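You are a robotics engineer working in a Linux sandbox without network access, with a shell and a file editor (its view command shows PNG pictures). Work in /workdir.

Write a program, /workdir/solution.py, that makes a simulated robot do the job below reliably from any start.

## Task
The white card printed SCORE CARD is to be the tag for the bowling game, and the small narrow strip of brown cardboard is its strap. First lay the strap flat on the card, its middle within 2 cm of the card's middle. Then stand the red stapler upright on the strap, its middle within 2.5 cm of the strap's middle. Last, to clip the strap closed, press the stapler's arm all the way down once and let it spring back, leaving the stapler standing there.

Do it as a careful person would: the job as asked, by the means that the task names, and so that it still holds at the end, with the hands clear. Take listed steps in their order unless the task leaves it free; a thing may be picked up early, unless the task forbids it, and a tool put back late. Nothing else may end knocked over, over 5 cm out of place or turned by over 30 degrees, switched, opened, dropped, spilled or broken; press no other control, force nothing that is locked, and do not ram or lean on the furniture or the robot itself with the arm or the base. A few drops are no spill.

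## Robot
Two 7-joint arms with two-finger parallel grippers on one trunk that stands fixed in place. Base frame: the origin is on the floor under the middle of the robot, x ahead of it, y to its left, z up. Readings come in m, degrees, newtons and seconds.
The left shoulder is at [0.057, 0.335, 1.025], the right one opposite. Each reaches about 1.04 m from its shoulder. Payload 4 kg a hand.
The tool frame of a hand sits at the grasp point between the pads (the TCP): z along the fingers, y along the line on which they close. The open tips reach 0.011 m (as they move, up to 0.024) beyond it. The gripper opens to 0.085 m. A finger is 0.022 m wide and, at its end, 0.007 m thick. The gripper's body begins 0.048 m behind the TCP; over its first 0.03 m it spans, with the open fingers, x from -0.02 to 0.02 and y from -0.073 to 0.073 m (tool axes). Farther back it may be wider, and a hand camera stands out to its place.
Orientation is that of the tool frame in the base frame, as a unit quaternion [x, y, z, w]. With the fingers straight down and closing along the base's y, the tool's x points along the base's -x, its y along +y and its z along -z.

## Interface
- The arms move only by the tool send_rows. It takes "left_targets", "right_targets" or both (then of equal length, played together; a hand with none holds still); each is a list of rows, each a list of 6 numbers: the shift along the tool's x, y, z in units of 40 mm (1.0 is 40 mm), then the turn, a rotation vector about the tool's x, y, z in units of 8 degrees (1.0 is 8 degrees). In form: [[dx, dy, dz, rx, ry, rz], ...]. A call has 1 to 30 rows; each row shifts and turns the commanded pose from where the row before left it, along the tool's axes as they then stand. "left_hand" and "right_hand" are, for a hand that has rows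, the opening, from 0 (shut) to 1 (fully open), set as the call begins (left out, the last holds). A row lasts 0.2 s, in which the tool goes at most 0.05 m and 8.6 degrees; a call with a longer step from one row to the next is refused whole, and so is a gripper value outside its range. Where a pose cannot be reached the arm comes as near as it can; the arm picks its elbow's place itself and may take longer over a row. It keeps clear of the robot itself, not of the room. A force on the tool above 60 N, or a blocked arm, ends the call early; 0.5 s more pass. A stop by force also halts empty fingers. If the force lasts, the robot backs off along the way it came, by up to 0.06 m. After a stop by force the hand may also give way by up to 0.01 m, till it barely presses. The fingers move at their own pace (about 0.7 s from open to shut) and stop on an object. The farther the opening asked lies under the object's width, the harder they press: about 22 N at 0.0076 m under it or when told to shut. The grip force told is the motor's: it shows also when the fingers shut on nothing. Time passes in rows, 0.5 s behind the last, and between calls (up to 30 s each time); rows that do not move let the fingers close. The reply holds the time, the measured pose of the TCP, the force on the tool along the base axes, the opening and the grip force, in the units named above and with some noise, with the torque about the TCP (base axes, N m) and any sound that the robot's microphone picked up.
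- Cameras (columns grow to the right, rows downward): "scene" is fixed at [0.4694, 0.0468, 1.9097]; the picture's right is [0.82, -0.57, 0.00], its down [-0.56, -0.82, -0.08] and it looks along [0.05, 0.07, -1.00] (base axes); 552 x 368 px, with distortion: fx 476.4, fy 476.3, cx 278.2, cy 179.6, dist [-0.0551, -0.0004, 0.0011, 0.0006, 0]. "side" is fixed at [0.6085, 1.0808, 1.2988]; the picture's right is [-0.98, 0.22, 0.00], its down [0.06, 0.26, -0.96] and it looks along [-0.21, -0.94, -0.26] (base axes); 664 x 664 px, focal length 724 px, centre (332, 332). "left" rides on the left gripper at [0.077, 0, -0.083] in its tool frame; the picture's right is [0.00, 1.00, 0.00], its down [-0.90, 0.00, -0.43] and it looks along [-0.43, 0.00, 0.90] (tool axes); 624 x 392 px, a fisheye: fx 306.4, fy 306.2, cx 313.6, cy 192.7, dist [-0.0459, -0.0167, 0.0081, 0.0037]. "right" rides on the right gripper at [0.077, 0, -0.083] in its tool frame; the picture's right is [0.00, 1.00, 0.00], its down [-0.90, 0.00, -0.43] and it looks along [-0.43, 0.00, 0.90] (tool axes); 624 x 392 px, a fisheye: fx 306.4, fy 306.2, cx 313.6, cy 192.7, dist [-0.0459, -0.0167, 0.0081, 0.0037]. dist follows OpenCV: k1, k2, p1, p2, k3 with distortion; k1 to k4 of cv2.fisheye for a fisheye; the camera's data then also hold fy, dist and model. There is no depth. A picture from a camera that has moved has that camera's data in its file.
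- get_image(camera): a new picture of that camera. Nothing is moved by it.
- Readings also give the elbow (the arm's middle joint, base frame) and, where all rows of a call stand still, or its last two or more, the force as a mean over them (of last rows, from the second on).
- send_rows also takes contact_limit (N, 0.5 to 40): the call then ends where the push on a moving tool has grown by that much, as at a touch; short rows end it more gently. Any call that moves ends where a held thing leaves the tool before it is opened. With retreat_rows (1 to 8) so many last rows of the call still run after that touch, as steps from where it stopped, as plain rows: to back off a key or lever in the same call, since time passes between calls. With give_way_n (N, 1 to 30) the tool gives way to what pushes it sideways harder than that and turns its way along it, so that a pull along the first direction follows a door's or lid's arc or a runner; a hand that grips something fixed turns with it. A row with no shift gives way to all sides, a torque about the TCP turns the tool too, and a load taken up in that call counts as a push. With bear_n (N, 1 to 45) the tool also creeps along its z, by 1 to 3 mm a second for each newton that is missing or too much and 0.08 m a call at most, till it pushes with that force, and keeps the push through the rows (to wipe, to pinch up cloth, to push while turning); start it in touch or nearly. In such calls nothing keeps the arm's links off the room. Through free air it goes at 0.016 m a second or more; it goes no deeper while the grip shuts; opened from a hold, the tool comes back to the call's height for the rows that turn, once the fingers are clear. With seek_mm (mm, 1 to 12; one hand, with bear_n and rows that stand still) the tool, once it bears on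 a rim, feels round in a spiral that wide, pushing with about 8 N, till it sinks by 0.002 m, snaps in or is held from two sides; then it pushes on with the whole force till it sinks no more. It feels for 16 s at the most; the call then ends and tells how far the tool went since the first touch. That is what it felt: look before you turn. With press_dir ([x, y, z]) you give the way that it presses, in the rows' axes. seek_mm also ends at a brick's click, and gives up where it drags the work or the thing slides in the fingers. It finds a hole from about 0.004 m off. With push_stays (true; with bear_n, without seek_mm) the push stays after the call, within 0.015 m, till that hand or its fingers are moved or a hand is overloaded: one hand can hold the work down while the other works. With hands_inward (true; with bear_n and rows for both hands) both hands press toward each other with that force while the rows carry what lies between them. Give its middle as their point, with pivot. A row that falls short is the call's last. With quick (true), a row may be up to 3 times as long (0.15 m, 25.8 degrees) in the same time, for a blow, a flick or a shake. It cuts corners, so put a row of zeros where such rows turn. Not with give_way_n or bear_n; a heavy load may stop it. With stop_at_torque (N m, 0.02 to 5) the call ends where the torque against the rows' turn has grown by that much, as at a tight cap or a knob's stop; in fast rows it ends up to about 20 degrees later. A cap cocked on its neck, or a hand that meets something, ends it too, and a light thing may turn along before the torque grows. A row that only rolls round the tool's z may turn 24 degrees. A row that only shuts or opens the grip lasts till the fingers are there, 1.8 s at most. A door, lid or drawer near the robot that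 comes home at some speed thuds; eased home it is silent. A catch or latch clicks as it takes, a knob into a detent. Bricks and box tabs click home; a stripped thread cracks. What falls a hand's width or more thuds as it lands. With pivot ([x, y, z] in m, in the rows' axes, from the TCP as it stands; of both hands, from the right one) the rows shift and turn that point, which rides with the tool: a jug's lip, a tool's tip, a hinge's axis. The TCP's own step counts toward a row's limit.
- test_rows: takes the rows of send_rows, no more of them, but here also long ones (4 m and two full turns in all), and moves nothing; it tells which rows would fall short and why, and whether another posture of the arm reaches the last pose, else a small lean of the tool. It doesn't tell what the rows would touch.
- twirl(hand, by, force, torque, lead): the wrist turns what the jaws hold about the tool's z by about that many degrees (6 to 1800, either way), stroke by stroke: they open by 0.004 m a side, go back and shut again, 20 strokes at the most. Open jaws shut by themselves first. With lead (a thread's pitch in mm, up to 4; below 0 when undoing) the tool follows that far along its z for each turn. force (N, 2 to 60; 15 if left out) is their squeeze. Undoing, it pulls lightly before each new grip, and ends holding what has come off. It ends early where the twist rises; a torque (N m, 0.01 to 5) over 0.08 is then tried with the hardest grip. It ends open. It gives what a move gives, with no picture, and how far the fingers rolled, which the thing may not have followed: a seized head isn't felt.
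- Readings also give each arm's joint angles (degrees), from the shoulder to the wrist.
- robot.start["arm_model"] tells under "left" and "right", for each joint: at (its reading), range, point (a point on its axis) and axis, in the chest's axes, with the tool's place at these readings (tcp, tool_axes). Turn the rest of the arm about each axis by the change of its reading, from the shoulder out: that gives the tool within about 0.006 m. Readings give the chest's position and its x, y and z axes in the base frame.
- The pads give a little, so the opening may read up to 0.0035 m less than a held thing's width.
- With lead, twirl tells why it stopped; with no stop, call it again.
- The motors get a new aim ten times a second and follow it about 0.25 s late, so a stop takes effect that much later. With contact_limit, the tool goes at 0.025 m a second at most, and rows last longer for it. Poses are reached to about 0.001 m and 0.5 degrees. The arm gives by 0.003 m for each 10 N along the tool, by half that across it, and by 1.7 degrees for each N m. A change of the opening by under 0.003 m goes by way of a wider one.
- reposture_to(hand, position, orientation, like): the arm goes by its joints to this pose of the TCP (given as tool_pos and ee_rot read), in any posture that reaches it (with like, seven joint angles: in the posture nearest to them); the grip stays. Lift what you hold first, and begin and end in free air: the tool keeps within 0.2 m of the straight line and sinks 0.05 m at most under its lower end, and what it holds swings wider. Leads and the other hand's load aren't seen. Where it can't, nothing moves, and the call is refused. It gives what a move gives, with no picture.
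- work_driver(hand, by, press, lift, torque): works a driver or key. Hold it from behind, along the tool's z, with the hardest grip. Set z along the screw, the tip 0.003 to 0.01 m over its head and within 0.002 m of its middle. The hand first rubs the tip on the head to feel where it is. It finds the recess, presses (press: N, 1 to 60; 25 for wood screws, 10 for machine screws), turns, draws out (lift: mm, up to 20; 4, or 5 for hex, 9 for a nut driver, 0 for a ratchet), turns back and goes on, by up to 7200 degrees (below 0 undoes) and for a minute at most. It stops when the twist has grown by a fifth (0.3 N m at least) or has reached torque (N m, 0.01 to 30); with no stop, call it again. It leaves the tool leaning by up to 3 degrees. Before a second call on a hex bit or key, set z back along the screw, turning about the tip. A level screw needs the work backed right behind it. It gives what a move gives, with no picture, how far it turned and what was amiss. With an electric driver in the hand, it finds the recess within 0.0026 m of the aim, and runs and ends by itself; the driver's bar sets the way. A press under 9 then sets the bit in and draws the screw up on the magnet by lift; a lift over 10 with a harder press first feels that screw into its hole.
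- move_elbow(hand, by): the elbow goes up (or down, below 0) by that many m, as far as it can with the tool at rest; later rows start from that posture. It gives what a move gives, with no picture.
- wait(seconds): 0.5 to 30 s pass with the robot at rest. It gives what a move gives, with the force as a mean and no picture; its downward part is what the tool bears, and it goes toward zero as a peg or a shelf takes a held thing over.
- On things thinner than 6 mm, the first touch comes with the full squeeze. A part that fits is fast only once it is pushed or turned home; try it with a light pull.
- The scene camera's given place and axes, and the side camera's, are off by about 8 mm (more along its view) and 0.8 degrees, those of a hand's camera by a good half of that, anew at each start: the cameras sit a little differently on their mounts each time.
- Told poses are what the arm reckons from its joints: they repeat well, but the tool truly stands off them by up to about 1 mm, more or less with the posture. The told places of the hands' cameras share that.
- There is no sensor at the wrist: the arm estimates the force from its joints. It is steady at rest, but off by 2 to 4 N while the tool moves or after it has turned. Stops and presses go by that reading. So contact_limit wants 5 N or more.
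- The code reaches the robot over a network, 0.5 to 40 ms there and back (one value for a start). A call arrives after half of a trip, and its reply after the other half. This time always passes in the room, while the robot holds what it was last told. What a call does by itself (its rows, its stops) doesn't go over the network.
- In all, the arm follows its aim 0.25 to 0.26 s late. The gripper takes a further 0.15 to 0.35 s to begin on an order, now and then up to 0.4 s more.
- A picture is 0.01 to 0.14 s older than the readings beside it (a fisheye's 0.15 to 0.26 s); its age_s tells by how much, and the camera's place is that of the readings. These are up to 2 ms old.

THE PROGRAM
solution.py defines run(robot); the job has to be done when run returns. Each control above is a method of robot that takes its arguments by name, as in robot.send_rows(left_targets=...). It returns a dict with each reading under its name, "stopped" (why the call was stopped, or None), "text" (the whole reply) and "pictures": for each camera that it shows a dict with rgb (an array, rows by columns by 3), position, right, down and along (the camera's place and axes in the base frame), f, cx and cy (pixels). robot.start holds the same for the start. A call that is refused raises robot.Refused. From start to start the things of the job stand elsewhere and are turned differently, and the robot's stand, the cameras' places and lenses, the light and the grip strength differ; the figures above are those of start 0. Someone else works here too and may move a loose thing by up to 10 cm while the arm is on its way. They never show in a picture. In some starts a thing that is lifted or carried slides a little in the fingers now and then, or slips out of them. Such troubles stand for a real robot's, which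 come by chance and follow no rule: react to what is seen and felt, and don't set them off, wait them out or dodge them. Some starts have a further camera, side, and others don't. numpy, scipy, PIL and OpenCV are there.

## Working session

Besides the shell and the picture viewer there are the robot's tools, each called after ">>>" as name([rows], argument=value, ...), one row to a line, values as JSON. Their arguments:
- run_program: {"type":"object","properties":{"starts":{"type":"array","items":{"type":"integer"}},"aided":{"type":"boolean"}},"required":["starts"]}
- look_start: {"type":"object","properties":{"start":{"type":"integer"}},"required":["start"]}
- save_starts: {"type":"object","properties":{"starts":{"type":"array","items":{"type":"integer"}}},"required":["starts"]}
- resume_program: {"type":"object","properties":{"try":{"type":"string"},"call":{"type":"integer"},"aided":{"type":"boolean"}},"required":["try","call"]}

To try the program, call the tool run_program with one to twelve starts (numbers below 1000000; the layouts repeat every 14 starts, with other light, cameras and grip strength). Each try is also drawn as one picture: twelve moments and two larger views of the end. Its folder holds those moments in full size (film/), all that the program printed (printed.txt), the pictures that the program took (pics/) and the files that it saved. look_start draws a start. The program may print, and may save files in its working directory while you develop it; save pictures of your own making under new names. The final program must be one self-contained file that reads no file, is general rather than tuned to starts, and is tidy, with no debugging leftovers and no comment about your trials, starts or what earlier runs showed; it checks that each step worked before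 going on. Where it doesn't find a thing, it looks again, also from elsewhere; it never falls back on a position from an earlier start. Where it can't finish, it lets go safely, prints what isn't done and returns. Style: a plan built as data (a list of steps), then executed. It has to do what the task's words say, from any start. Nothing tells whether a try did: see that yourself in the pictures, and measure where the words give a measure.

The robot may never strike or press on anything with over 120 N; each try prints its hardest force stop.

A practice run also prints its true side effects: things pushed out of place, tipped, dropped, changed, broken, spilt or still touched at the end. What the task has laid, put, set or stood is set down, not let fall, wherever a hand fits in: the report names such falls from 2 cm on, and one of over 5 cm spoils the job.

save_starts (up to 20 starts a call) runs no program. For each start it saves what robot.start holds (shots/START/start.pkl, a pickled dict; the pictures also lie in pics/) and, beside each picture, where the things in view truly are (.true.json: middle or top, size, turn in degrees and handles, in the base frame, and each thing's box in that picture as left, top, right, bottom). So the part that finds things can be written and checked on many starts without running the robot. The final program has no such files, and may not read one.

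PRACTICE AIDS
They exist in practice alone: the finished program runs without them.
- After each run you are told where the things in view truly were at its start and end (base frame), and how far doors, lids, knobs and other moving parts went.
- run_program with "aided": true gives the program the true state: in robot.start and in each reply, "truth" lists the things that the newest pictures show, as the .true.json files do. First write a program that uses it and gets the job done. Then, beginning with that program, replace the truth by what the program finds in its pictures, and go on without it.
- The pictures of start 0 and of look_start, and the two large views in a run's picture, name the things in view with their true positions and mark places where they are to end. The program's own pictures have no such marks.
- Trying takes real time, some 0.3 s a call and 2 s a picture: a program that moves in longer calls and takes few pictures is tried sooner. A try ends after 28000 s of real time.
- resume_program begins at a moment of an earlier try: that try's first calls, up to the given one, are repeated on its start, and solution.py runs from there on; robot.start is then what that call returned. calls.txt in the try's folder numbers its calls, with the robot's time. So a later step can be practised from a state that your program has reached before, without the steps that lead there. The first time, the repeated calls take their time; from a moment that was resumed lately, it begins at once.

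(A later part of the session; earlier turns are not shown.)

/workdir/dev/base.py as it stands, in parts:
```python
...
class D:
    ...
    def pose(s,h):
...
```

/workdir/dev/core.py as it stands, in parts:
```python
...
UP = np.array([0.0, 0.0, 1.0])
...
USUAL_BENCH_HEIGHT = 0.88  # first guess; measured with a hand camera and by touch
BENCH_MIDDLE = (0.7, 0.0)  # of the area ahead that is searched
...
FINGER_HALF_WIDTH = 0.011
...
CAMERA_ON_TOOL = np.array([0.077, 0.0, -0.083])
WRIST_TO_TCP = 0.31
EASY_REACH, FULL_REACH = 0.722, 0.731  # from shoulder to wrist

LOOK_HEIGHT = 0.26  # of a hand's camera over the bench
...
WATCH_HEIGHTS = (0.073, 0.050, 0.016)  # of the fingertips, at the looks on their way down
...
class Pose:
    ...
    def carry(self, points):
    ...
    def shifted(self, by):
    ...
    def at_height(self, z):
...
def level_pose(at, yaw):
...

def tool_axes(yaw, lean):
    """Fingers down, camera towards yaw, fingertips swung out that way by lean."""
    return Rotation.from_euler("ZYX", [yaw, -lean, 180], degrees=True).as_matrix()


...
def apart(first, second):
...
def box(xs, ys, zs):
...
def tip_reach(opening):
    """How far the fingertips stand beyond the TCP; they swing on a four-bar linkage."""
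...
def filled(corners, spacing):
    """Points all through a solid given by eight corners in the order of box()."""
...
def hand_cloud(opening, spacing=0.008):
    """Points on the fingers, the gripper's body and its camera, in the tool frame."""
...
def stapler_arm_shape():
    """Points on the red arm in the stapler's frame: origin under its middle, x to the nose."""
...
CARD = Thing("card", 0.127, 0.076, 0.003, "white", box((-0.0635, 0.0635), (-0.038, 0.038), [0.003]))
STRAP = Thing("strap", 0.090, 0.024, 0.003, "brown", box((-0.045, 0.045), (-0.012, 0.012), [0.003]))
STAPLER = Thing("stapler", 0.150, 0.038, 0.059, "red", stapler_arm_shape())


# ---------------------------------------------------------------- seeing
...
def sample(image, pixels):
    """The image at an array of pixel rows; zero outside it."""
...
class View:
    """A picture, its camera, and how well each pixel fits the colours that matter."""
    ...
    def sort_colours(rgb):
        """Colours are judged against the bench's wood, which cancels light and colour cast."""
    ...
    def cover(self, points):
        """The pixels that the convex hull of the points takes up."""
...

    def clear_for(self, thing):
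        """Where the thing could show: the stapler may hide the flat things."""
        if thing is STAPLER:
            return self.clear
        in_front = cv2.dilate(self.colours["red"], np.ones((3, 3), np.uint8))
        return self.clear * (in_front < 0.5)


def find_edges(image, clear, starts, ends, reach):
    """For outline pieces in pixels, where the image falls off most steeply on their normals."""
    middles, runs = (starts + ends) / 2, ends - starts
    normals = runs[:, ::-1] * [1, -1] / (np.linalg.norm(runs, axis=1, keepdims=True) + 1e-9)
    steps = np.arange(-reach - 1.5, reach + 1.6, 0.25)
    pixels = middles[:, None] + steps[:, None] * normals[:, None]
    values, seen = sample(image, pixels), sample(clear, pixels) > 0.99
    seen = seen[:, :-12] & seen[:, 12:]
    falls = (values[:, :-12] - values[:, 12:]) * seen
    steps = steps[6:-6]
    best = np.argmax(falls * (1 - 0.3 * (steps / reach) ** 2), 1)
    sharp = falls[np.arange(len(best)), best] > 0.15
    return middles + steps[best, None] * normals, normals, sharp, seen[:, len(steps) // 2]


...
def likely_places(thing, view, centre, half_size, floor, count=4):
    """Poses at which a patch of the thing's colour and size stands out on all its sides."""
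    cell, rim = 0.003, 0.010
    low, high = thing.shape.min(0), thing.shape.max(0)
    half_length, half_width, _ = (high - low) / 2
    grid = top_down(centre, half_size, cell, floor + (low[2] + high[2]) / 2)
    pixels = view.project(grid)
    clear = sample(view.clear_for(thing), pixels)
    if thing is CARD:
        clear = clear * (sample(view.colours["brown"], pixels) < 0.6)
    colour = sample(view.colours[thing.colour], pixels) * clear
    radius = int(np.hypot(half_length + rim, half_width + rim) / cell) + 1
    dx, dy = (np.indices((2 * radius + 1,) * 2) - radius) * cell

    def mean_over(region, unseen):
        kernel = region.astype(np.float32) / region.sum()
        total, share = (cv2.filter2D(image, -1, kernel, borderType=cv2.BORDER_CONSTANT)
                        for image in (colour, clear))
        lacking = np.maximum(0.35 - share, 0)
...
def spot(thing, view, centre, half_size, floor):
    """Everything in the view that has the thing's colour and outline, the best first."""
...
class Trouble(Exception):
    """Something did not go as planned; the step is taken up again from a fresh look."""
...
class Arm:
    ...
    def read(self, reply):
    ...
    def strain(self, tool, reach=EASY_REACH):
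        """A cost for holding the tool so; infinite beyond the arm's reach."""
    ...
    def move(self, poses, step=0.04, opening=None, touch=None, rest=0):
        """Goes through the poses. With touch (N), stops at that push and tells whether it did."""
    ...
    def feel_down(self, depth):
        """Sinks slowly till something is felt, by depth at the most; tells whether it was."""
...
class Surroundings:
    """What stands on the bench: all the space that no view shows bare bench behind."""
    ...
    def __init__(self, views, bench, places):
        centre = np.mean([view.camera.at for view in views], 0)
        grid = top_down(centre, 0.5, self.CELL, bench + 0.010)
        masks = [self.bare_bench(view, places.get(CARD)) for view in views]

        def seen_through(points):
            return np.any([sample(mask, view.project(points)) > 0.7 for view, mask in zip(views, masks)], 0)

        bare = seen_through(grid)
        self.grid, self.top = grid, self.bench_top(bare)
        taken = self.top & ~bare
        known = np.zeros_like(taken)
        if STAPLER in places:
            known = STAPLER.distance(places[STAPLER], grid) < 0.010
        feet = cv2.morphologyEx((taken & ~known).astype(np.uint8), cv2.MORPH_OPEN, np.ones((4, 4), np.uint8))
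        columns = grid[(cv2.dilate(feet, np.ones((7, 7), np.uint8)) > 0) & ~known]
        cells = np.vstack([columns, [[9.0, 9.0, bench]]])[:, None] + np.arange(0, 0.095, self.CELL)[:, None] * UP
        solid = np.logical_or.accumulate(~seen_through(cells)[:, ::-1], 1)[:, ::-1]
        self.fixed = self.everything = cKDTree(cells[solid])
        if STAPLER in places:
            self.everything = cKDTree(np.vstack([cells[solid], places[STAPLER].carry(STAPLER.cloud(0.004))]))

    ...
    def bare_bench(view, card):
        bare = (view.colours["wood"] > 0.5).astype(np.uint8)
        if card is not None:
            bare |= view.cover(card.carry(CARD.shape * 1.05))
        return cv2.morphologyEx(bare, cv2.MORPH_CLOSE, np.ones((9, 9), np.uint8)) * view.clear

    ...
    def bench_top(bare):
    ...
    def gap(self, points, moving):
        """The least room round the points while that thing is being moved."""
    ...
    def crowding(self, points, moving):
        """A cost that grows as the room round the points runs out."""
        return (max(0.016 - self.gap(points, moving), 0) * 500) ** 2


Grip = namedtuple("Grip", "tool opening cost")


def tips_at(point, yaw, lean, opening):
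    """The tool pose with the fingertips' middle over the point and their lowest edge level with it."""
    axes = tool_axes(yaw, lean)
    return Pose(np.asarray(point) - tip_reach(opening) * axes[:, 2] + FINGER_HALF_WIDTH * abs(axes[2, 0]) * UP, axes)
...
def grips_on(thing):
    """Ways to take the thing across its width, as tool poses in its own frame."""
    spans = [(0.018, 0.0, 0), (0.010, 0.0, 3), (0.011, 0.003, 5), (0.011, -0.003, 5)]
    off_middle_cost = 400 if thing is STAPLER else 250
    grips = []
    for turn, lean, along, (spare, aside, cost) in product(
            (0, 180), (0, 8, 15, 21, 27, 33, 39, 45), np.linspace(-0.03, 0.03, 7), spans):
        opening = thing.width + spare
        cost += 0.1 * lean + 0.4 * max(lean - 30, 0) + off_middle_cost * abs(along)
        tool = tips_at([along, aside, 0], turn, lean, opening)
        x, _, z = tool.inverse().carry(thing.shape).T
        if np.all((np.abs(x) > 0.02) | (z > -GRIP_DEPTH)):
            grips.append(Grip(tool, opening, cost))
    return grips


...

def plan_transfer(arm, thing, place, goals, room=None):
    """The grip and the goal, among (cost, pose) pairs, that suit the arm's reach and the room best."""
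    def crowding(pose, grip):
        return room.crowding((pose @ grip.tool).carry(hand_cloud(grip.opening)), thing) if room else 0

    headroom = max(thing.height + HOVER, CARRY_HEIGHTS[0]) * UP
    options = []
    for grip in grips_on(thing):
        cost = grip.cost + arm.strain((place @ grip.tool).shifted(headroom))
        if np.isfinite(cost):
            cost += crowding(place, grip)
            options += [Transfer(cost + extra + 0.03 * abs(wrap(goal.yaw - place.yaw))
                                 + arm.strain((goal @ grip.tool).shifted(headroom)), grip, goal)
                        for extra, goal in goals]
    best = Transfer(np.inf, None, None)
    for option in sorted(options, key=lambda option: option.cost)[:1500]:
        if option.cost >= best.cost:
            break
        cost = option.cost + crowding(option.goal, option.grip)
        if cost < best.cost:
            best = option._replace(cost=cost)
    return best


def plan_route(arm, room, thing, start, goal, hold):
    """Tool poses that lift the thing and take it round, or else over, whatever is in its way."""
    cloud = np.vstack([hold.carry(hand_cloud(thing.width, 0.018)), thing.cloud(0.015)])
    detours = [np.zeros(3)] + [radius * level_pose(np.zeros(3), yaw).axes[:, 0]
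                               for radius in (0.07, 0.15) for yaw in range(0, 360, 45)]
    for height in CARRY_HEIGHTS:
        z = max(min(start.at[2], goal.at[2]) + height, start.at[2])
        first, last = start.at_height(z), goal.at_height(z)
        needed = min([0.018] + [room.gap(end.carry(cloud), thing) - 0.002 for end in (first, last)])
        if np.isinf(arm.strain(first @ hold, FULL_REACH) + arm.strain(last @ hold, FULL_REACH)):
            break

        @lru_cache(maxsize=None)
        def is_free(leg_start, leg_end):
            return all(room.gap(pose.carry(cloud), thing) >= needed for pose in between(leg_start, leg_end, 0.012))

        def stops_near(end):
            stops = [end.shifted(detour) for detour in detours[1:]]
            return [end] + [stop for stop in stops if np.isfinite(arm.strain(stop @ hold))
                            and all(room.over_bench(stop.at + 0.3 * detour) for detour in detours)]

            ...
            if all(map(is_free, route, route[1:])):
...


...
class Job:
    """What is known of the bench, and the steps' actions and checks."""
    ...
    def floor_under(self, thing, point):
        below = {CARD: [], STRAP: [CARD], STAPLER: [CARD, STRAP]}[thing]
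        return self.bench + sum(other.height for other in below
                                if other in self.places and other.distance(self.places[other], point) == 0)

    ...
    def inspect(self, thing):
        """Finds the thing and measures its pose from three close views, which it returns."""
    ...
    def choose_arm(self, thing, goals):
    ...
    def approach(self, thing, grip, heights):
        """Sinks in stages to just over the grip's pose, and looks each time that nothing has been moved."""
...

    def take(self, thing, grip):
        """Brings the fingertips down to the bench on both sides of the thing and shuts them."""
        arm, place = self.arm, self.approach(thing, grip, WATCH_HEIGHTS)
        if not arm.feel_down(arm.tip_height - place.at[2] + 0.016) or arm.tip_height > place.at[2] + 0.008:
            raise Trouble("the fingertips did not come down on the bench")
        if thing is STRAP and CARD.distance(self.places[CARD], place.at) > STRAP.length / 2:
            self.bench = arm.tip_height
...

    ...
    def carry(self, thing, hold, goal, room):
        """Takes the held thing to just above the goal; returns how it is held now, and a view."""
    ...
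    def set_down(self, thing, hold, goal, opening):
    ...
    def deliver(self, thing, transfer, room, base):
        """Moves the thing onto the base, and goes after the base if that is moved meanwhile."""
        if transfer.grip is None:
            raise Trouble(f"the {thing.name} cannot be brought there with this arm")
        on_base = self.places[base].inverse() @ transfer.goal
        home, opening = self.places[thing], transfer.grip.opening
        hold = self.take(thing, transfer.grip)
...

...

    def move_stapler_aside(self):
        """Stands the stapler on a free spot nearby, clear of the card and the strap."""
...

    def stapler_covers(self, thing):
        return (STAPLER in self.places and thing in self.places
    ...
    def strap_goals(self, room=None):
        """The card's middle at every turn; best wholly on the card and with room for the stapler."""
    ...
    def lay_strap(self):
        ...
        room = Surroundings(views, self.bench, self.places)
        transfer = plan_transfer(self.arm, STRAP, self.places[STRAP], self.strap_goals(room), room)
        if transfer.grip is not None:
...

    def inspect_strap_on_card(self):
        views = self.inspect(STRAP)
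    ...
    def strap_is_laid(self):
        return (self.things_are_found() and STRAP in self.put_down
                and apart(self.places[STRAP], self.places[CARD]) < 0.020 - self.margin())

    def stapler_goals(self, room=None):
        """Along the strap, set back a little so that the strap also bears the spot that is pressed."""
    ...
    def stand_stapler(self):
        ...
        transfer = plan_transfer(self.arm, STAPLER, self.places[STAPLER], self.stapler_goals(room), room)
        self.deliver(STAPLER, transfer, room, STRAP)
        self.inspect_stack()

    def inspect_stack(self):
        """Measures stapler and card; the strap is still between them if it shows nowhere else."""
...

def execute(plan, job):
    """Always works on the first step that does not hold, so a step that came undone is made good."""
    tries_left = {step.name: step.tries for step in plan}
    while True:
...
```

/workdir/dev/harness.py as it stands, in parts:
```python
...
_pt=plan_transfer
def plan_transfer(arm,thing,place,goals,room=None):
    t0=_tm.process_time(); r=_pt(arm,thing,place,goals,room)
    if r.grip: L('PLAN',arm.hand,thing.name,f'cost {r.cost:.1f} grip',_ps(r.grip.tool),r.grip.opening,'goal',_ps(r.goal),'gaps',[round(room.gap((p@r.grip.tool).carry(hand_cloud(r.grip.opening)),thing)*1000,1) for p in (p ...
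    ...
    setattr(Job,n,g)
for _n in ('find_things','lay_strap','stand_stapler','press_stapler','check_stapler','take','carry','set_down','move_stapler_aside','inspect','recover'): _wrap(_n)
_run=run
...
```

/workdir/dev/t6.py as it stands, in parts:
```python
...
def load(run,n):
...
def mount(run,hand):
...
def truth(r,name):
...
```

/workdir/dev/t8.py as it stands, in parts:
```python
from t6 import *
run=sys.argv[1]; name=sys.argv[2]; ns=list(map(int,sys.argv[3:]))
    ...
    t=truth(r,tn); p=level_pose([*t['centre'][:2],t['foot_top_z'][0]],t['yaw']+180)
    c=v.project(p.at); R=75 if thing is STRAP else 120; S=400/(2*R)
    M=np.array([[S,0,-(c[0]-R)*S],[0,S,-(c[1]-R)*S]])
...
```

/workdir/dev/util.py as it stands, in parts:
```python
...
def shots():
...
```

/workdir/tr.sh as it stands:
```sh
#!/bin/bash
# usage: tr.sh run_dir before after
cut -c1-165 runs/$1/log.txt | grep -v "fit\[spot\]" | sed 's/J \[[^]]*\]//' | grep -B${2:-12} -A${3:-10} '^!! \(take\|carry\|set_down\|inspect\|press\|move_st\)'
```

```bash
cd /workdir && ./tr.sh 009_start14 16 3 | head -64; echo; ./tr.sh 009_start15 10 2; grep -B3 "fit\[in_hand\]" runs/009_start14/log.txt | grep " pic "
```

```text
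    fit[follow] stapler 1 [533.9  35.6 882.2] yaw 0.4 tilt 0.0 view 0.00 agree 0.00 err [ 1.9 -0.4]
  #23 45.1 send l n=1 c=None [0.7063, 0.2043, 0.9217] F [0.4, -0.5, -3.5] w 0.042   
  #24 48.9 send l n=22 c=6 [0.7054, 0.2047, 0.9035] F [-1.3, -1.2, 2.8] w 0.042  stopped in row 16 (left hand): the force on the tool c
  #25 50.0 send l n=1 c=None [0.7056, 0.2053, 0.9052] F [0.1, -0.9, 1.9] w 0.0239   
  #26 pic 10 left
    fit[in_hand] strap 1 [709.8 205.  882.2] yaw -0.7 tilt 0.0 view 1.00 agree 0.97 err [ 0.8 -0. ]
>> carry strap bench 0.8798
ROUTE [[710.0, 205.0, 907.0], [659.0, -11.0, 907.0]] 0.0s
  #27 51.3 send l n=4 c=None [0.7056, 0.2053, 0.93] F [-2.1, 0.0, 0.3] w 0.0239   
  #28 52.4 send l n=3 c=None [0.6956, 0.1626, 0.93] F [1.0, 1.8, 2.9] w 0.0239   
  #29 53.7 send l n=3 c=None [0.6854, 0.1202, 0.9299] F [-1.0, -1.8, -0.2] w 0.0239   
  #30 54.9 send l n=3 c=None [0.6755, 0.0775, 0.9295] F [-0.5, -0.6, 0.4] w 0.0239   
  #31 56.2 send l n=3 c=None [0.6658, 0.0357, 0.9291] F [0.9, -1.7, 3.0] w 0.0164   
  #32 pic 11 left
      TRUE cardboard strip [0.668, 0.034, 0.885] 148.0 0
    fit[in_hand] strap 1 [668.   35.2 880.7] yaw -32.4 tilt 0.0 view 1.00 agree 1.00 err [-0.   1.2]
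!! carry the strap slid in the fingers
!! lay_strap the strap slid in the fingers
>> recover bench 0.8798
  #33 57.5 send l n=1 c=None [0.6656, 0.0354, 0.9299] F [0.8, -0.8, 1.4] w 0.0309   
--
    fit[approach] strap 1 [668.5  34.2 882.8] yaw -32.4 tilt 0.0 view 1.00 agree 1.00 err [0.5 0.2]
    fit[follow] stapler 1 [533.4  35.7 879.8] yaw 0.1 tilt 0.0 view 0.00 agree 0.00 err [ 1.4 -0.3]
  #54 82.0 send l n=1 c=None [0.6661, 0.0367, 0.9228] F [0.1, -0.9, 0.3] w 0.042   
  #55 85.5 send l n=22 c=6 [0.666, 0.0368, 0.9066] F [1.7, 1.1, 1.7] w 0.042  stopped in row 15 (left hand): the force on the tool chang
  #56 86.8 send l n=1 c=None [0.6663, 0.0366, 0.9084] F [1.6, 0.6, 3.5] w 0.0239   
  #57 pic 21 left
      TRUE cardboard strip [0.669, 0.035, 0.885] 147.0 2
      TRUE cardboard score card [0.658, -0.011, 0.882] 102.0 0
    fit[in_hand] strap 1 [669.7  35.  882.8] yaw -33.0 tilt 0.0 view 1.00 agree 0.93 err [0.7 0. ]
>> carry strap bench 0.8798
ROUTE [[670.0, 35.0, 908.0], [659.0, -11.0, 908.0]] 0.0s
  #58 88.2 send l n=4 c=None [0.6654, 0.0366, 0.933] F [0.6, 1.2, -0.7] w 0.0239   
  #59 89.5 send l n=4 c=None [0.6557, -0.0086, 0.932] F [0.0, 1.7, -1.4] w 0.0239   
  #60 pic 22 left
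      TRUE cardboard strip [0.659, -0.011, 0.909] 139.0 2
    fit[in_hand] strap 1 [657.4 -11.  904.2] yaw -41.0 tilt 0.0 view 1.00 agree 0.23 err [-1.6  0. ]
!! carry the strap does not lie well in the fingers
!! lay_strap the strap does not lie well in the fingers
>> recover bench 0.8798
  #61 93.9 send l n=24 c=6 [0.6557, -0.009, 0.9083] F [-1.1, -1.1, 4.0] w 0.0239  stopped in row 19 (left hand): the force on the tool c
--
    fit[follow] stapler 1 [535.   37.2 879.8] yaw -2.1 tilt 0.0 view 0.24 agree 0.73 err [3.  1.2]
  #79 116.9 send l n=6 c=8 [0.6572, -0.0078, 0.9568] F [-1.2, 1.7, 1.1] w 0.0424   
  #80 pic 30 left
    fit[approach] strap 1 [658.7 -11.2 882.8] yaw -41.2 tilt 0.0 view 1.00 agree 1.00 err [-0.3 -0.2]
    fit[follow] stapler 1 [536.7  36.  879.8] yaw 0.2 tilt 0.0 view 0.13 agree 0.92 err [4.7 0. ]
  #81 119.3 send l n=8 c=8 [0.657, -0.0084, 0.9221] F [0.4, 0.4, -1.4] w 0.0424   
  #82 pic 31 left
    fit[approach] strap 1 [658.9 -10.3 882.8] yaw -41.5 tilt 0.0 view 1.00 agree 0.98 err [-0.1  0.7]
    fit[follow] stapler 1 [533.6  35.5 879.8] yaw 0.1 tilt 0.0 view 0.00 agree 0.00 err [ 1.6 -0.5]
  #83 120.4 send l n=1 c=None [0.6566, -0.0073, 0.923] F [1.8, -0.3, -0.9] w 0.0424   
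  #84 123.9 send l n=22 c=6 [0.6571, -0.0075, 0.9066] F [-1.6, 0.3, 1.9] w 0.0424  stopped in row 15 (left hand): the force on the tool 
  #85 125.2 send l n=1 c=None [0.6569, -0.0078, 0.9083] F [-1.8, -0.8, 2.9] w 0.0239   
  #86 pic 32 left
      TRUE cardboard strip [0.66, -0.01, 0.885] 138.0 0
      TRUE cardboard score card [0.658, -0.012, 0.882] 102.0 0
    fit[in_hand] strap 1 [670.6 -22.8 882.8] yaw -42.9 tilt 0.0 view 1.00 agree 0.04 err [ 10.6 -12.8]
!! take the strap does not lie well in the fingers
!! lay_strap the strap does not lie well in the fingers
>> recover bench 0.8798
  #87 127.0 send l n=9 c=6 [0.6569, -0.0079, 0.9083] F [0.3, 2.2, -0.9] w 0.0239  stopped in row 6 (left hand): the force on the tool ch
--
    fit[approach] strap 1 [660.1 -10.3 882.8] yaw -42.1 tilt 0.0 view 1.00 agree 0.99 err [ 0.1 -0.3]

>> take strap bench 0.8820
  #16 37.2 send l n=9 c=None [0.4873, 0.0799, 1.0221] F [-1.5, 1.4, -3.8] w 0.0422   
  #17 39.7 send l n=10 c=8 [0.4872, 0.0793, 0.9795] F [0.5, -0.7, 0.8] w 0.0422   
  #18 pic 7 left
    fit[approach] strap 1 [491.4  79.7 882. ] yaw -0.3 tilt 0.0 view 1.00 agree 1.00 err [ 1.4 -0.3]
    fit[follow] stapler 1 [766.6 -55.8 882. ] yaw -0.8 tilt 0.0 view 0.00 agree 0.00 err [0.6 1.2]
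  #19 41.7 send l n=6 c=8 [0.488, 0.0791, 0.9563] F [-0.8, -0.8, 0.2] w 0.0422   
  #20 pic 8 left
      TRUE cardboard strip [0.483, 0.136, 0.882] -166.0 0
    fit[approach] strap 1 [482.4  96.7 882. ] yaw -17.2 tilt 0.0 view 0.79 agree 0.06 err [ -0.6 -39.3]
!! take the strap is no longer where it was
!! lay_strap the strap is no longer where it was
>> recover bench 0.8820
  #26 pic 10 left
  #32 pic 11 left
  #57 pic 21 left
  #60 pic 22 left
  #86 pic 32 left
  #112 pic 42 left
  #115 pic 43 left
  #141 pic 53 left
  #167 pic 63 left
  #193 pic 73 left
  #219 pic 83 left
```

```bash
cd /workdir && sed -i 's/R=75 if thing is STRAP else 120/R=int(os.environ.get("R",75))/; s/^from t6 import \*/from t6 import *\nimport os/' dev/t8.py && R=190 python dev/t8.py 009_start14 strap 22 31 32
```

```text
22 [-1.06320353 -0.25634208  0.        ] 1.0 0.18888888888888888
31 [-0.06443497  0.70941608  0.        ] 1.0 0.9666666666666667
32 [-2.38089902 -2.92121758  0.        ] 1.0 0.03333333333333333
```

View /tmp/a.png

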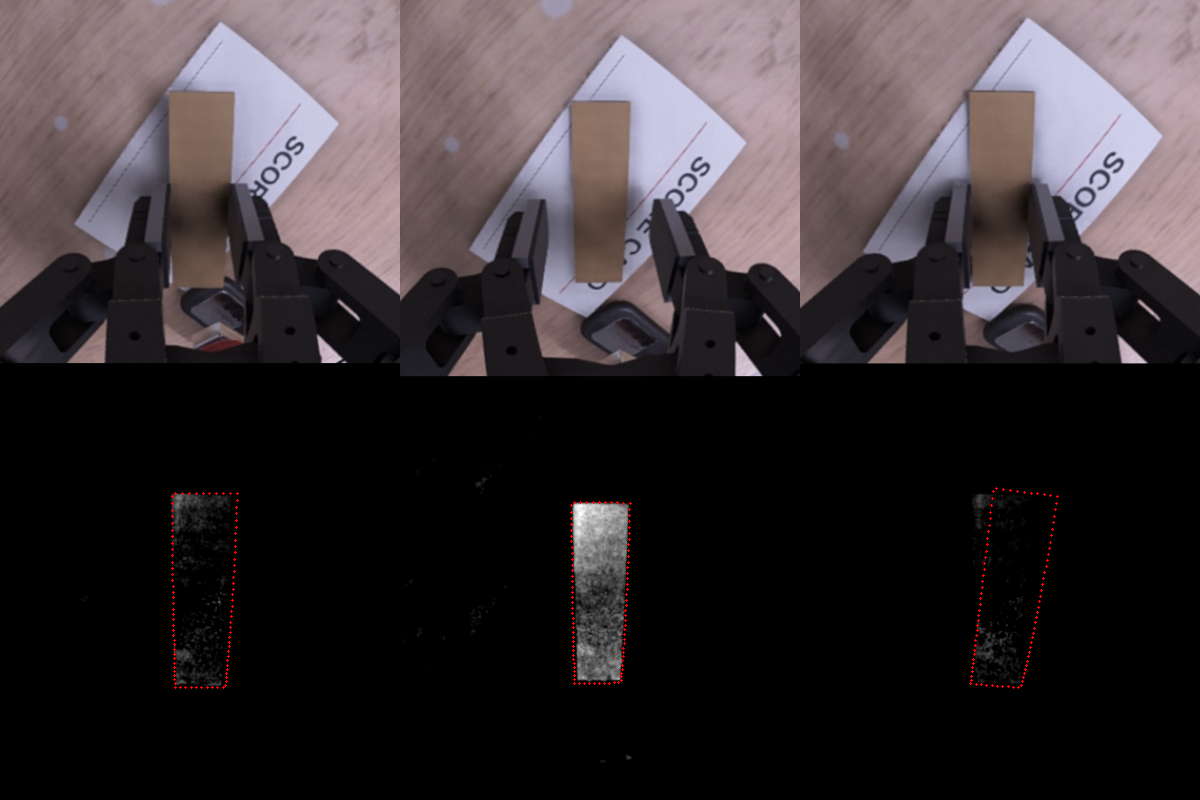

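```bash
cd /workdir && cat > dev/t9.py <<'EOF'
from t6 import *
import os
np.set_printoptions(precision=3,suppress=True)
def feats(rgb):
    rgb=cv2.GaussianBlur(np.asarray(rgb,np.float32),(0,0),0.7)
    red, green, blue = np.moveaxis(np.log(rgb + 4), 2, 0)
    warm, yellow = red - green, green - blue
    wood = (warm > 0.08) & (warm < 0.45) & (yellow > 0.01) & (green > 3.9)
    med=[np.median(p[wood]) for p in (warm,yellow,green)]
    return warm,yellow,green,wood,med
for run in sorted(os.listdir('runs')):
    if run<'007' or not os.path.exists(f'runs/{run}/log.txt'): continue
    lines=open(f'runs/{run}/log.txt').read().split('\n'); n=None; ns=[]
    for l in lines:
        m=re.search(r' pic (\d+)',l)
        if m: n=int(m[1])
        if 'fit[in_hand] strap' in l: ns.append(n)
    n=ns[-1]
    r,h,tool,o=load(run,n); v=View(r['pictures'][h],mount(run,h))
    t=truth(r,'cardboard strip'); p=level_pose([*t['centre'][:2],t['centre'][2]-0.0015],t['yaw'])
    m=v.cover(p.carry(STRAP.shape*[0.85,0.6,1]))>0
    w,y,g,wood,med=feats(r['pictures'][h]['rgb'])
    t=truth(r,'cardboard score card'); c=level_pose([*t['centre'][:2],0.88],t['yaw'])
    ring=(v.cover(c.carry(CARD.shape*[1.7,2.2,1]))>0)&(v.cover(c.carry(CARD.shape*[1.2,1.3,1]))==0)&(g>4.2)
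    f=lambda m:np.array([np.median(a[m]) for a in (w,y,g)])
    d=f(m)-f(ring)
    print(run,n,'ref',np.array(med),f'{wood.mean():.2f}','ring',f(ring),'strap-ring',d,f'{d[1]-0.7*d[0]:.3f}','brown %.2f'%v.colours['brown'][m].mean())
EOF
python dev/t9.py
```

```text
007_start0 9 ref [0.215 0.074 4.962] 0.69 ring [0.212 0.07  5.022] strap-ring [ 0.062  0.14  -0.414] 0.097 brown 0.87
007_start1 9 ref [0.194 0.037 4.876] 0.65 ring [0.183 0.03  4.919] strap-ring [ 0.05   0.11  -0.371] 0.075 brown 0.65
007_start8 30 ref [0.203 0.076 5.055] 0.70 ring [0.198 0.067 5.094] strap-ring [ 0.056  0.135 -0.366] 0.095 brown 0.83
008_start10 9 ref [0.196 0.082 5.161] 0.69 ring [0.198 0.076 5.19 ] strap-ring [ 0.033  0.113 -0.298] 0.090 brown 0.70
008_start12 9 ref [0.259 0.126 5.06 ] 0.73 ring [0.263 0.123 5.093] strap-ring [ 0.06   0.141 -0.483] 0.099 brown 0.84
008_start13 9 ref [0.234 0.097 4.756] 0.66 ring [0.228 0.092 4.796] strap-ring [ 0.055  0.138 -0.393] 0.100 brown 0.87
008_start2 9 ref [0.223 0.109 4.939] 0.72 ring [0.22  0.101 4.925] strap-ring [ 0.042  0.124 -0.275] 0.095 brown 0.81
008_start4 9 ref [0.228 0.126 5.091] 0.60 ring [0.231 0.123 5.053] strap-ring [ 0.046  0.118 -0.488] 0.085 brown 0.69
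008_start5 9 ref [0.234 0.153 5.013] 0.71 ring [0.239 0.151 5.032] strap-ring [ 0.048  0.127 -0.448] 0.093 brown 0.80
008_start6 17 ref [0.207 0.095 4.94 ] 0.68 ring [0.2   0.089 4.973] strap-ring [ 0.06   0.134 -0.412] 0.093 brown 0.83
009_start14 83 ref [0.198 0.072 4.643] 0.07 ring [ 0.152 -0.029  4.98 ] strap-ring [ 0.067  0.148 -0.493] 0.101 brown 0.02
009_start15 34 ref [0.262 0.14  4.802] 0.71 ring [0.252 0.134 4.873] strap-ring [ 0.056  0.125 -0.296] 0.086 brown 0.75
009_start17 11 ref [0.175 0.06  4.879] 0.66 ring [0.167 0.045 4.94 ] strap-ring [ 0.062  0.144 -0.426] 0.101 brown 0.86
009_start19 25 ref [0.182 0.105 4.889] 0.63 ring [0.181 0.1   4.953] strap-ring [ 0.033  0.094 -0.38 ] 0.071 brown 0.47
009_start23 11 ref [0.199 0.02  5.069] 0.28 ring [ 0.173 -0.004  5.178] strap-ring [ 0.064  0.13  -0.37 ] 0.085 brown 0.68
009_start24 11 ref [0.178 0.107 4.974] 0.68 ring [0.18  0.104 4.987] strap-ring [ 0.027  0.084 -0.349] 0.065 brown 0.40
009_start27 25 ref [0.192 0.047 4.743] 0.55 ring [0.173 0.034 4.846] strap-ring [ 0.068  0.142 -0.379] 0.094 brown 0.78
```

```bash
cd /workdir && cat > dev/ed.py <<'EOF'
class Ed:
    def __init__(s,p='/workdir/dev/core.py'): s.p=p; s.s=open(p).read()
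    def rep(s,a,b,n=1):
        assert s.s.count(a)==n,(a,s.s.count(a)); s.s=s.s.replace(a,b)
    def cut(s,a,b,new):
        assert s.s.count(a)==1,(a,s.s.count(a))
        i=s.s.index(a); j=s.s.index(b,i); s.s=s.s[:i]+new+s.s[j:]
    def save(s): open(s.p,'w').write(s.s)
EOF
python - <<'EOF'
import sys; sys.path.insert(0,'dev')
from ed import Ed
e=Ed()
e.rep('''        self.colours = self.sort_colours(rgb)
''','''        bench = filled(box((-0.28, 0.28), (-0.6, 0.6), (0, 0)), 0.05) + [*BENCH_MIDDLE, USUAL_BENCH_HEIGHT]
        self.colours = self.sort_colours(rgb, self.cover(bench) * self.clear > 0)
''')
e.rep("def sort_colours(rgb):","def sort_colours(rgb, bench):")
e.rep('''        wood = (warm > 0.08) & (warm < 0.45) & (yellow > 0.01) & (green > 3.9)
        if wood.mean() < 0.03:
            wood = green >= np.median(green)
''','''        bright = green > np.percentile(green, 90) - 0.8
        wood = bright & bench if np.mean(bright & bench) > 0.02 else bright
''')
e.save()
EOF
python dev/t9.py | awk '{print $1,$NF}' | tr '\n' ';'
cat > dev/t5.py <<'EOF'
import sys; sys.path.insert(0,'dev')
from core import *
from util import shots
N={'card':'cardboard score card','strap':'cardboard strip','stapler':'stapler'}
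for cam in ('scene','side'):
  st={}
  for s,d,th in shots():
    if cam not in d['pictures']: continue
    v=View(d['pictures'][cam])
    for t in (CARD,STRAP,STAPLER):
        if N[t.name] not in th: continue
        f=spot(t,v,BENCH_MIDDLE,0.57,0.88); c=th[N[t.name]]['centre'][:2]
        e=[np.linalg.norm(x.pose.at[:2]-c) for x in f]
        k='none' if not e else 'first' if e[0]<0.06 else 'later' if min(e)<0.06 else 'wrong'
        st.setdefault((t.name,k),[]).append(s)
  for k in sorted(st): print(cam,k,len(st[k]),st[k] if k[1]!='first' and cam=='scene' else '')
EOF
echo; python dev/t5.py
```

```text
007_start0 0.87;007_start1 0.64;007_start8 0.83;008_start10 0.73;008_start12 0.85;008_start13 0.89;008_start2 0.81;008_start4 0.70;008_start5 0.80;008_start6 0.82;009_start14 0.80;009_start15 0.75;009_start17 0.88;009_start19 0.49;009_start23 0.72;009_start24 0.41;009_start27 0.79;
Still running in the background as job /tmp/bash_jobs.1000/267913ae008b (pid 2892).
```

```bash
nproc; uptime; ps aux --sort=-%cpu | head -4; cat /tmp/bash_jobs.1000/267913ae008b/stdout | tail -20
```

```text
2
 23:30:40 up  1:26,  0 users,  load average: 1.00, 0.92, 0.67
USER       PID %CPU %MEM    VSZ   RSS TTY      STAT START   TIME COMMAND
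root         1  0.4  0.3  65576 13396 ?        S<Ll 22:04   0:25 /process_api --firecracker-init --addr 0.0.0.0:2024 --max-ws-buffer-size 32768 --block-local-connections --log-vsock-port 5002 --control-vsock-port 5001 --listen-vsock-port 2024 --tcp-readiness-only --auth-required
007_start0 0.87;007_start1 0.64;007_start8 0.83;008_start10 0.73;008_start12 0.85;008_start13 0.89;008_start2 0.81;008_start4 0.70;008_start5 0.80;008_start6 0.82;009_start14 0.80;009_start15 0.75;009_start17 0.88;009_start19 0.49;009_start23 0.72;009_start24 0.41;009_start27 0.79;
```

```bash
cat /tmp/bash_jobs.1000/267913ae008b/stdout | tail -22; cd /workdir; python - <<'EOF'
import sys,time; sys.path.insert(0,'dev')
from t6 import *
import cProfile,pstats
d=pickle.load(open('shots/3/start.pkl','rb'))
t=time.process_time(); v=View(d['pictures']['scene']); print('view',time.process_time()-t)
pr=cProfile.Profile(); pr.enable()
for th in (CARD,STRAP,STAPLER):
    t=time.process_time(); spot(th,v,BENCH_MIDDLE,0.57,0.88); print(th.name,time.process_time()-t)
pr.disable(); pstats.Stats(pr).sort_stats('tottime').print_stats(4)
for th in (CARD,STRAP,STAPLER):
    t=time.process_time(); spot(th,v,BENCH_MIDDLE,0.24,0.88); print(th.name,time.process_time()-t)
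EOF
```

```text
007_start0 0.87;007_start1 0.64;007_start8 0.83;008_start10 0.73;008_start12 0.85;008_start13 0.89;008_start2 0.81;008_start4 0.70;008_start5 0.80;008_start6 0.82;009_start14 0.80;009_start15 0.75;009_start17 0.88;009_start19 0.49;009_start23 0.72;009_start24 0.41;009_start27 0.79;
scene ('card', 'first') 60 
scene ('stapler', 'first') 60 
scene ('strap', 'first') 60 
side ('card', 'first') 59 
side ('card', 'wrong') 1 
side ('stapler', 'first') 53 
side ('stapler', 'later') 6 
side ('stapler', 'wrong') 1 
side ('strap', 'first') 60 
view 0.013973414000000073
card 1.9310692090000001
strap 1.3578248560000001
stapler 1.7306447440000001
         231328 function calls (231046 primitive calls) in 5.025 seconds

   Ordered by: internal time
   List reduced from 332 to 4 due to restriction <4>

   ncalls  tottime  percall  cumtime  percall filename:lineno(function)
      648    4.517    0.007    4.517    0.007 {filter2D}
      324    0.089    0.000    4.619    0.014 /workdir/dev/core.py:385(mean_over)
     4458    0.057    0.000    0.057    0.000 {method 'reduce' of 'numpy.ufunc' objects}
     1700    0.035    0.000    0.093    0.000 /workdir/dev/core.py:233(lens)


card 0.4396434110000005
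strap 0.302775263
stapler 0.39190758999999975
```

```bash
cd /workdir && python - <<'EOF'
import sys; sys.path.insert(0,'dev')
from ed import Ed
e=Ed()
e.cut("    def clear_for(","def find_edges(",'''    def clear_for(self, thing):
        """Where the thing could show, since those higher up in the stack may hide it."""
        clear = self.clear
        for other in STACK[STACK.index(thing) + 1:]:
            in_front = cv2.blur(self.colours[other.colour], (3, 3))
            clear = clear * (cv2.dilate(in_front, np.ones((5, 5), np.uint8)) < 0.4)
        return clear


''')
e.rep('''stapler_arm_shape())
''','''stapler_arm_shape())
STACK = (CARD, STRAP, STAPLER)
''')
e.rep('''    if thing is CARD:
        clear = clear * (sample(view.colours["brown"], pixels) < 0.6)
''','')
e.rep('''        below = {CARD: [], STRAP: [CARD], STAPLER: [CARD, STRAP]}[thing]
        return self.bench + sum(other.height for other in below
''','''        return self.bench + sum(other.height for other in STACK[:STACK.index(thing)]
''')
e.rep('''        self.grid, self.top = grid, self.bench_top(bare)
''','''        self.grid, self.top, self.card = grid, self.bench_top(bare), places[CARD]
''')
e.rep("places.get(CARD))","places[CARD])")
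e.rep('''        known = np.zeros_like(taken)
        if STAPLER in places:
            known = STAPLER.distance(places[STAPLER], grid) < 0.010
''','''        known = STAPLER.distance(places[STAPLER], grid) < 0.010
''')
e.rep('''        self.fixed = self.everything = cKDTree(cells[solid])
        if STAPLER in places:
            self.everything =''','''        self.fixed = cKDTree(cells[solid])
        self.everything =''')
e.rep('''        bare = (view.colours["wood"] > 0.5).astype(np.uint8)
        if card is not None:
            bare |= view.cover(card.carry(CARD.shape * 1.05))
''','''        bare = (view.colours["wood"] > 0.5) | view.cover(card.carry(CARD.shape * 1.05))
''')
e.rep('''        return (max(0.016 - self.gap(points, moving), 0) * 500) ** 2
''','''        return (max(0.016 - self.gap(points, moving), 0) * 500) ** 2

    def card_bars(self, strap, grip):
        """Whether a fingertip would come down on the card, too high for a strap that lies beside it."""
        width = grip.opening / 2 + 0.007
        soles = filled(box((-FINGER_HALF_WIDTH, FINGER_HALF_WIDTH), (-width, width), [tip_reach(grip.opening)] * 2), 0.003)
        return (CARD.distance(self.card, strap.at + box((-0.003, 0.003), (-0.003, 0.003), [0])).max() > 0
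                and CARD.distance(self.card, (strap @ grip.tool).carry(soles)).min() < 0.002)
''')
e.rep('''    for turn, lean, along, (spare, aside, cost) in product(
            (0, 180), (0, 8, 15, 21, 27, 33, 39, 45), np.linspace(-0.03, 0.03, 7), spans):''','''    for turn, lean, along, (spare, aside, cost) in product((0, 180), LEANS, np.linspace(-0.03, 0.03, 7), spans):''')
e.rep("WRIST_TO_TCP = 0.31\n","WRIST_TO_TCP = 0.31\nLEANS = (0, 8, 15, 21, 27, 33, 39, 45)  # of the hand; the more it leans, the farther it reaches\n")
e.cut("def plan_transfer(","            options += [",'''def plan_transfer(arm, thing, place, goals, room=None, grips=None):
    """The grip and the goal, among (cost, pose) pairs, that suit the arm's reach and the room best."""
    def crowding(pose, grip):
        return room.crowding((pose @ grip.tool).carry(hand_cloud(grip.opening)), thing) if room else 0

    headroom = WATCH_HEIGHTS[0] * UP
    options = []
    for grip in grips_on(thing) if grips is None else grips:
        cost = grip.cost + arm.strain((place @ grip.tool).shifted(headroom))
        if np.isfinite(cost):
            cost += crowding(place, grip)
''')
e.cut("    def move_stapler_aside(","    def stapler_covers(",'''    def plan_aside(self, thing, distances, margins, room, grips=None):
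        """A transfer to a free spot nearby, which keeps these margins to other things."""
        place, cloud, goals = self.places[thing], thing.cloud(0.012), []
        for distance, way in product(distances, range(0, 360, 30)):
            goal = place.shifted(distance * heading(way)).at_height(self.bench)
            points = goal.carry(cloud)
            if all(map(room.over_bench, goal.carry(0.8 * cloud[::5]))) and all(
                    other.distance(self.places[other], points).min() > margin for other, margin in margins.items()):
                goals.append((40 * distance + room.crowding(points, thing), goal))
        transfer = plan_transfer(self.arm, thing, place, goals, room, grips)
        if transfer.grip is None:
            raise Trouble(f"there is no free spot for the {thing.name}")
        return transfer

    def move_stapler_aside(self):
        self.choose_arm(STAPLER, [(0, self.places[STAPLER])])
        room = Surroundings(self.inspect(STAPLER), self.bench, self.places)
        _, grip, goal = self.plan_aside(STAPLER, (0.06, 0.10, 0.14, 0.19), {CARD: 0.04, STRAP: 0.07}, room)
        hold, _ = self.carry(STAPLER, self.take(STAPLER, grip), goal, room)
        self.set_down(STAPLER, hold, goal, grip.opening)

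    def slide_strap_aside(self, room):
        """Draws the strap away from the card's edge under the shut fingertips."""
        pushes = [Grip(tips_at([along, 0, STRAP.height], turn, lean, 0), 0, 0.1 * lean + 250 * abs(along))
                  for turn, lean, along in product((0, 180), LEANS, (-0.02, 0, 0.02))]
        _, push, goal = self.plan_aside(STRAP, (0.025, 0.04, 0.055), {CARD: 0.018}, room, pushes)
        arm, place = self.arm, self.approach(STRAP, push, WATCH_HEIGHTS)
        self.touch_down(place)
        bearing = arm.aim.shifted(-0.004 * UP)
        arm.move([bearing, bearing.shifted((goal.at - place.at) * [1, 1, 0])], step=0.004)
        self.places[STRAP] = goal

''')
e.rep('''        if not arm.feel_down(arm.tip_height - place.at[2] + 0.016) or arm.tip_height > place.at[2] + 0.008:
            raise Trouble("the fingertips did not come down on the bench")
''','''        self.touch_down(place)
''')
e.rep('''    def take(self''','''    def touch_down(self, place):
        arm = self.arm
        if not arm.feel_down(arm.tip_height - place.at[2] + 0.016) or arm.tip_height > place.at[2] + 0.008:
            raise Trouble("the fingertips did not come down where they should")

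    def take(self''')
e.rep('''def tool_axes(''','''def heading(yaw):
    return level_pose(np.zeros(3), yaw).axes[:, 0]


def tool_axes(''')
e.rep('''[radius * level_pose(np.zeros(3), yaw).axes[:, 0]
                               for radius in (0.07, 0.15) for yaw in range(0, 360, 45)]''','''[radius * heading(yaw) for radius in (0.07, 0.15) for yaw in range(0, 360, 45)]''')
e.cut("        transfer = plan_transfer(self.arm, STRAP, self.places[STRAP], self.strap_goals(room), room)","    def inspect_strap_on_card(",'''        place = self.places[STRAP]
        grips = [grip._replace(cost=grip.cost + 25 * room.card_bars(place, grip)) for grip in grips_on(STRAP)]
        transfer = plan_transfer(self.arm, STRAP, place, self.strap_goals(room), room, grips)
        if transfer.grip is None:
            raise Trouble("the strap cannot be brought to the card with this arm")
        hand = np.vstack([(pose @ transfer.grip.tool).carry(hand_cloud(transfer.grip.opening))
                          for pose in (place, transfer.goal)])
        if room.gap(hand, STRAP) < min(0.004, room.gap(hand, STAPLER)):
            self.move_stapler_aside()
        elif room.card_bars(place, transfer.grip):
            self.slide_strap_aside(room)
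        else:
            self.deliver(STRAP, transfer, room, CARD)
            self.inspect_strap_on_card()

''')
e.rep('''        if transfer.grip is None:
            raise Trouble(f"the {thing.name} cannot be brought there with this arm")
''','')
e.rep('''        self.deliver(STAPLER, transfer, room, STRAP)
''','''        if transfer.grip is None:
            raise Trouble("the stapler cannot be brought to the strap with this arm")
        self.deliver(STAPLER, transfer, room, STRAP)
''')
e.rep('''    execute(plan, job)
    undone''','''    execute(plan, job)
    execute(plan[-1:], job)
    undone''')
e.save()
h=Ed('/workdir/dev/harness.py')
h.rep("goals,room=None):","goals,room=None,grips=None):"); h.rep("_pt(arm,thing,place,goals,room)","_pt(arm,thing,place,goals,room,grips)"); h.rep("'recover')","'recover','slide_strap_aside')"); h.save()
EOF
cat > dev/t10.py <<'EOF'
# reach coverage: for each layout, move one thing by up to 10 cm / 30 deg and see whether one arm can do each transfer
import sys; sys.path.insert(0,'dev')
from core import *
import pickle
from util import shots
class R: start=pickle.load(open('shots/0/start.pkl','rb'))
N={CARD:'cardboard score card',STRAP:'cardboard strip',STAPLER:'stapler'}
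for s,d,th in shots():
    if s>13: break
    bad=[]
    for moved in STACK:
        for way in range(0,360,45):
            j=Job(R); j.places={t:level_pose([*th[n]['centre'][:2],0.88],th[n]['yaw']+180) for t,n in N.items()}
            j.places[moved]=j.places[moved].shifted(0.1*heading(way))@level_pose([0,0,0],20*(-1)**(way//45))
            a=min((plan_transfer(arm,STRAP,j.places[STRAP],j.strap_goals()) for arm in j.arms),key=lambda t:t.cost)
            if a.grip is None: bad.append((moved.name,way,'strap')); continue
            j.places[STRAP]=a.goal
            b=min((plan_transfer(arm,STAPLER,j.places[STAPLER],j.stapler_goals()) for arm in j.arms),key=lambda t:t.cost)
            if b.grip is None: bad.append((moved.name,way,'stapler'))
    print(s,bad,flush=True)
EOF
time python dev/t10.py
```

```text
0 []
1 []
2 []
3 []
4 []
5 []
6 [('card', 45, 'stapler')]
7 []
8 []
9 []
10 []
11 []
12 [('stapler', 0, 'stapler')]
13 []
real	1m14.814s
user	1m13.936s
sys	0m0.999s
```

```bash
cd /workdir && python - <<'EOF'
import sys; sys.path.insert(0,'dev')
from ed import Ed
e=Ed()
e.rep("39, 45)  #","39, 45, 51)  #")
e.rep('''    def plan_aside(self, thing, distances, margins, room, grips=None):
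        """A transfer to a free spot nearby, which keeps these margins to other things."""''','''    def plan_aside(self, thing, near, distances, margins, room, grips=None):
        """A transfer to a free spot that lies near one thing's place and keeps these margins to others."""''')
e.rep("goals.append((40 * distance +","goals.append((40 * apart(goal, self.places[near]) +")
e.rep("def move_stapler_aside(self):","def move_stapler_aside(self, near=STAPLER):")
e.rep("self.plan_aside(STAPLER, (0.06,","self.plan_aside(STAPLER, near, (0.06,")
e.rep("self.plan_aside(STRAP, (0.025","self.plan_aside(STRAP, STRAP, (0.025")
e.rep('''            raise Trouble("the stapler cannot be brought to the strap with this arm")
        self.deliver(STAPLER, transfer, room, STRAP)
        self.inspect_stack()
''','''            self.move_stapler_aside(near=CARD)
        else:
            self.deliver(STAPLER, transfer, room, STRAP)
            self.inspect_stack()
''')
e.save()
EOF
(cat dev/core.py dev/harness.py dev/scen_base.py; echo "SCEN={9:{'strap':(0,0.053,0)},10:{'strap':(0,0.040,0)},1:{'strap':(0,-0.033,0)},13:{'strap':(-0.078,0,90)},4:{'strap':(0,0.047,5)},0:{'stapler':(0,0.02,15)},2:{'stapler':(-0.04,-0.012,0)}}") > solution.py
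```

```text
(no output)
```

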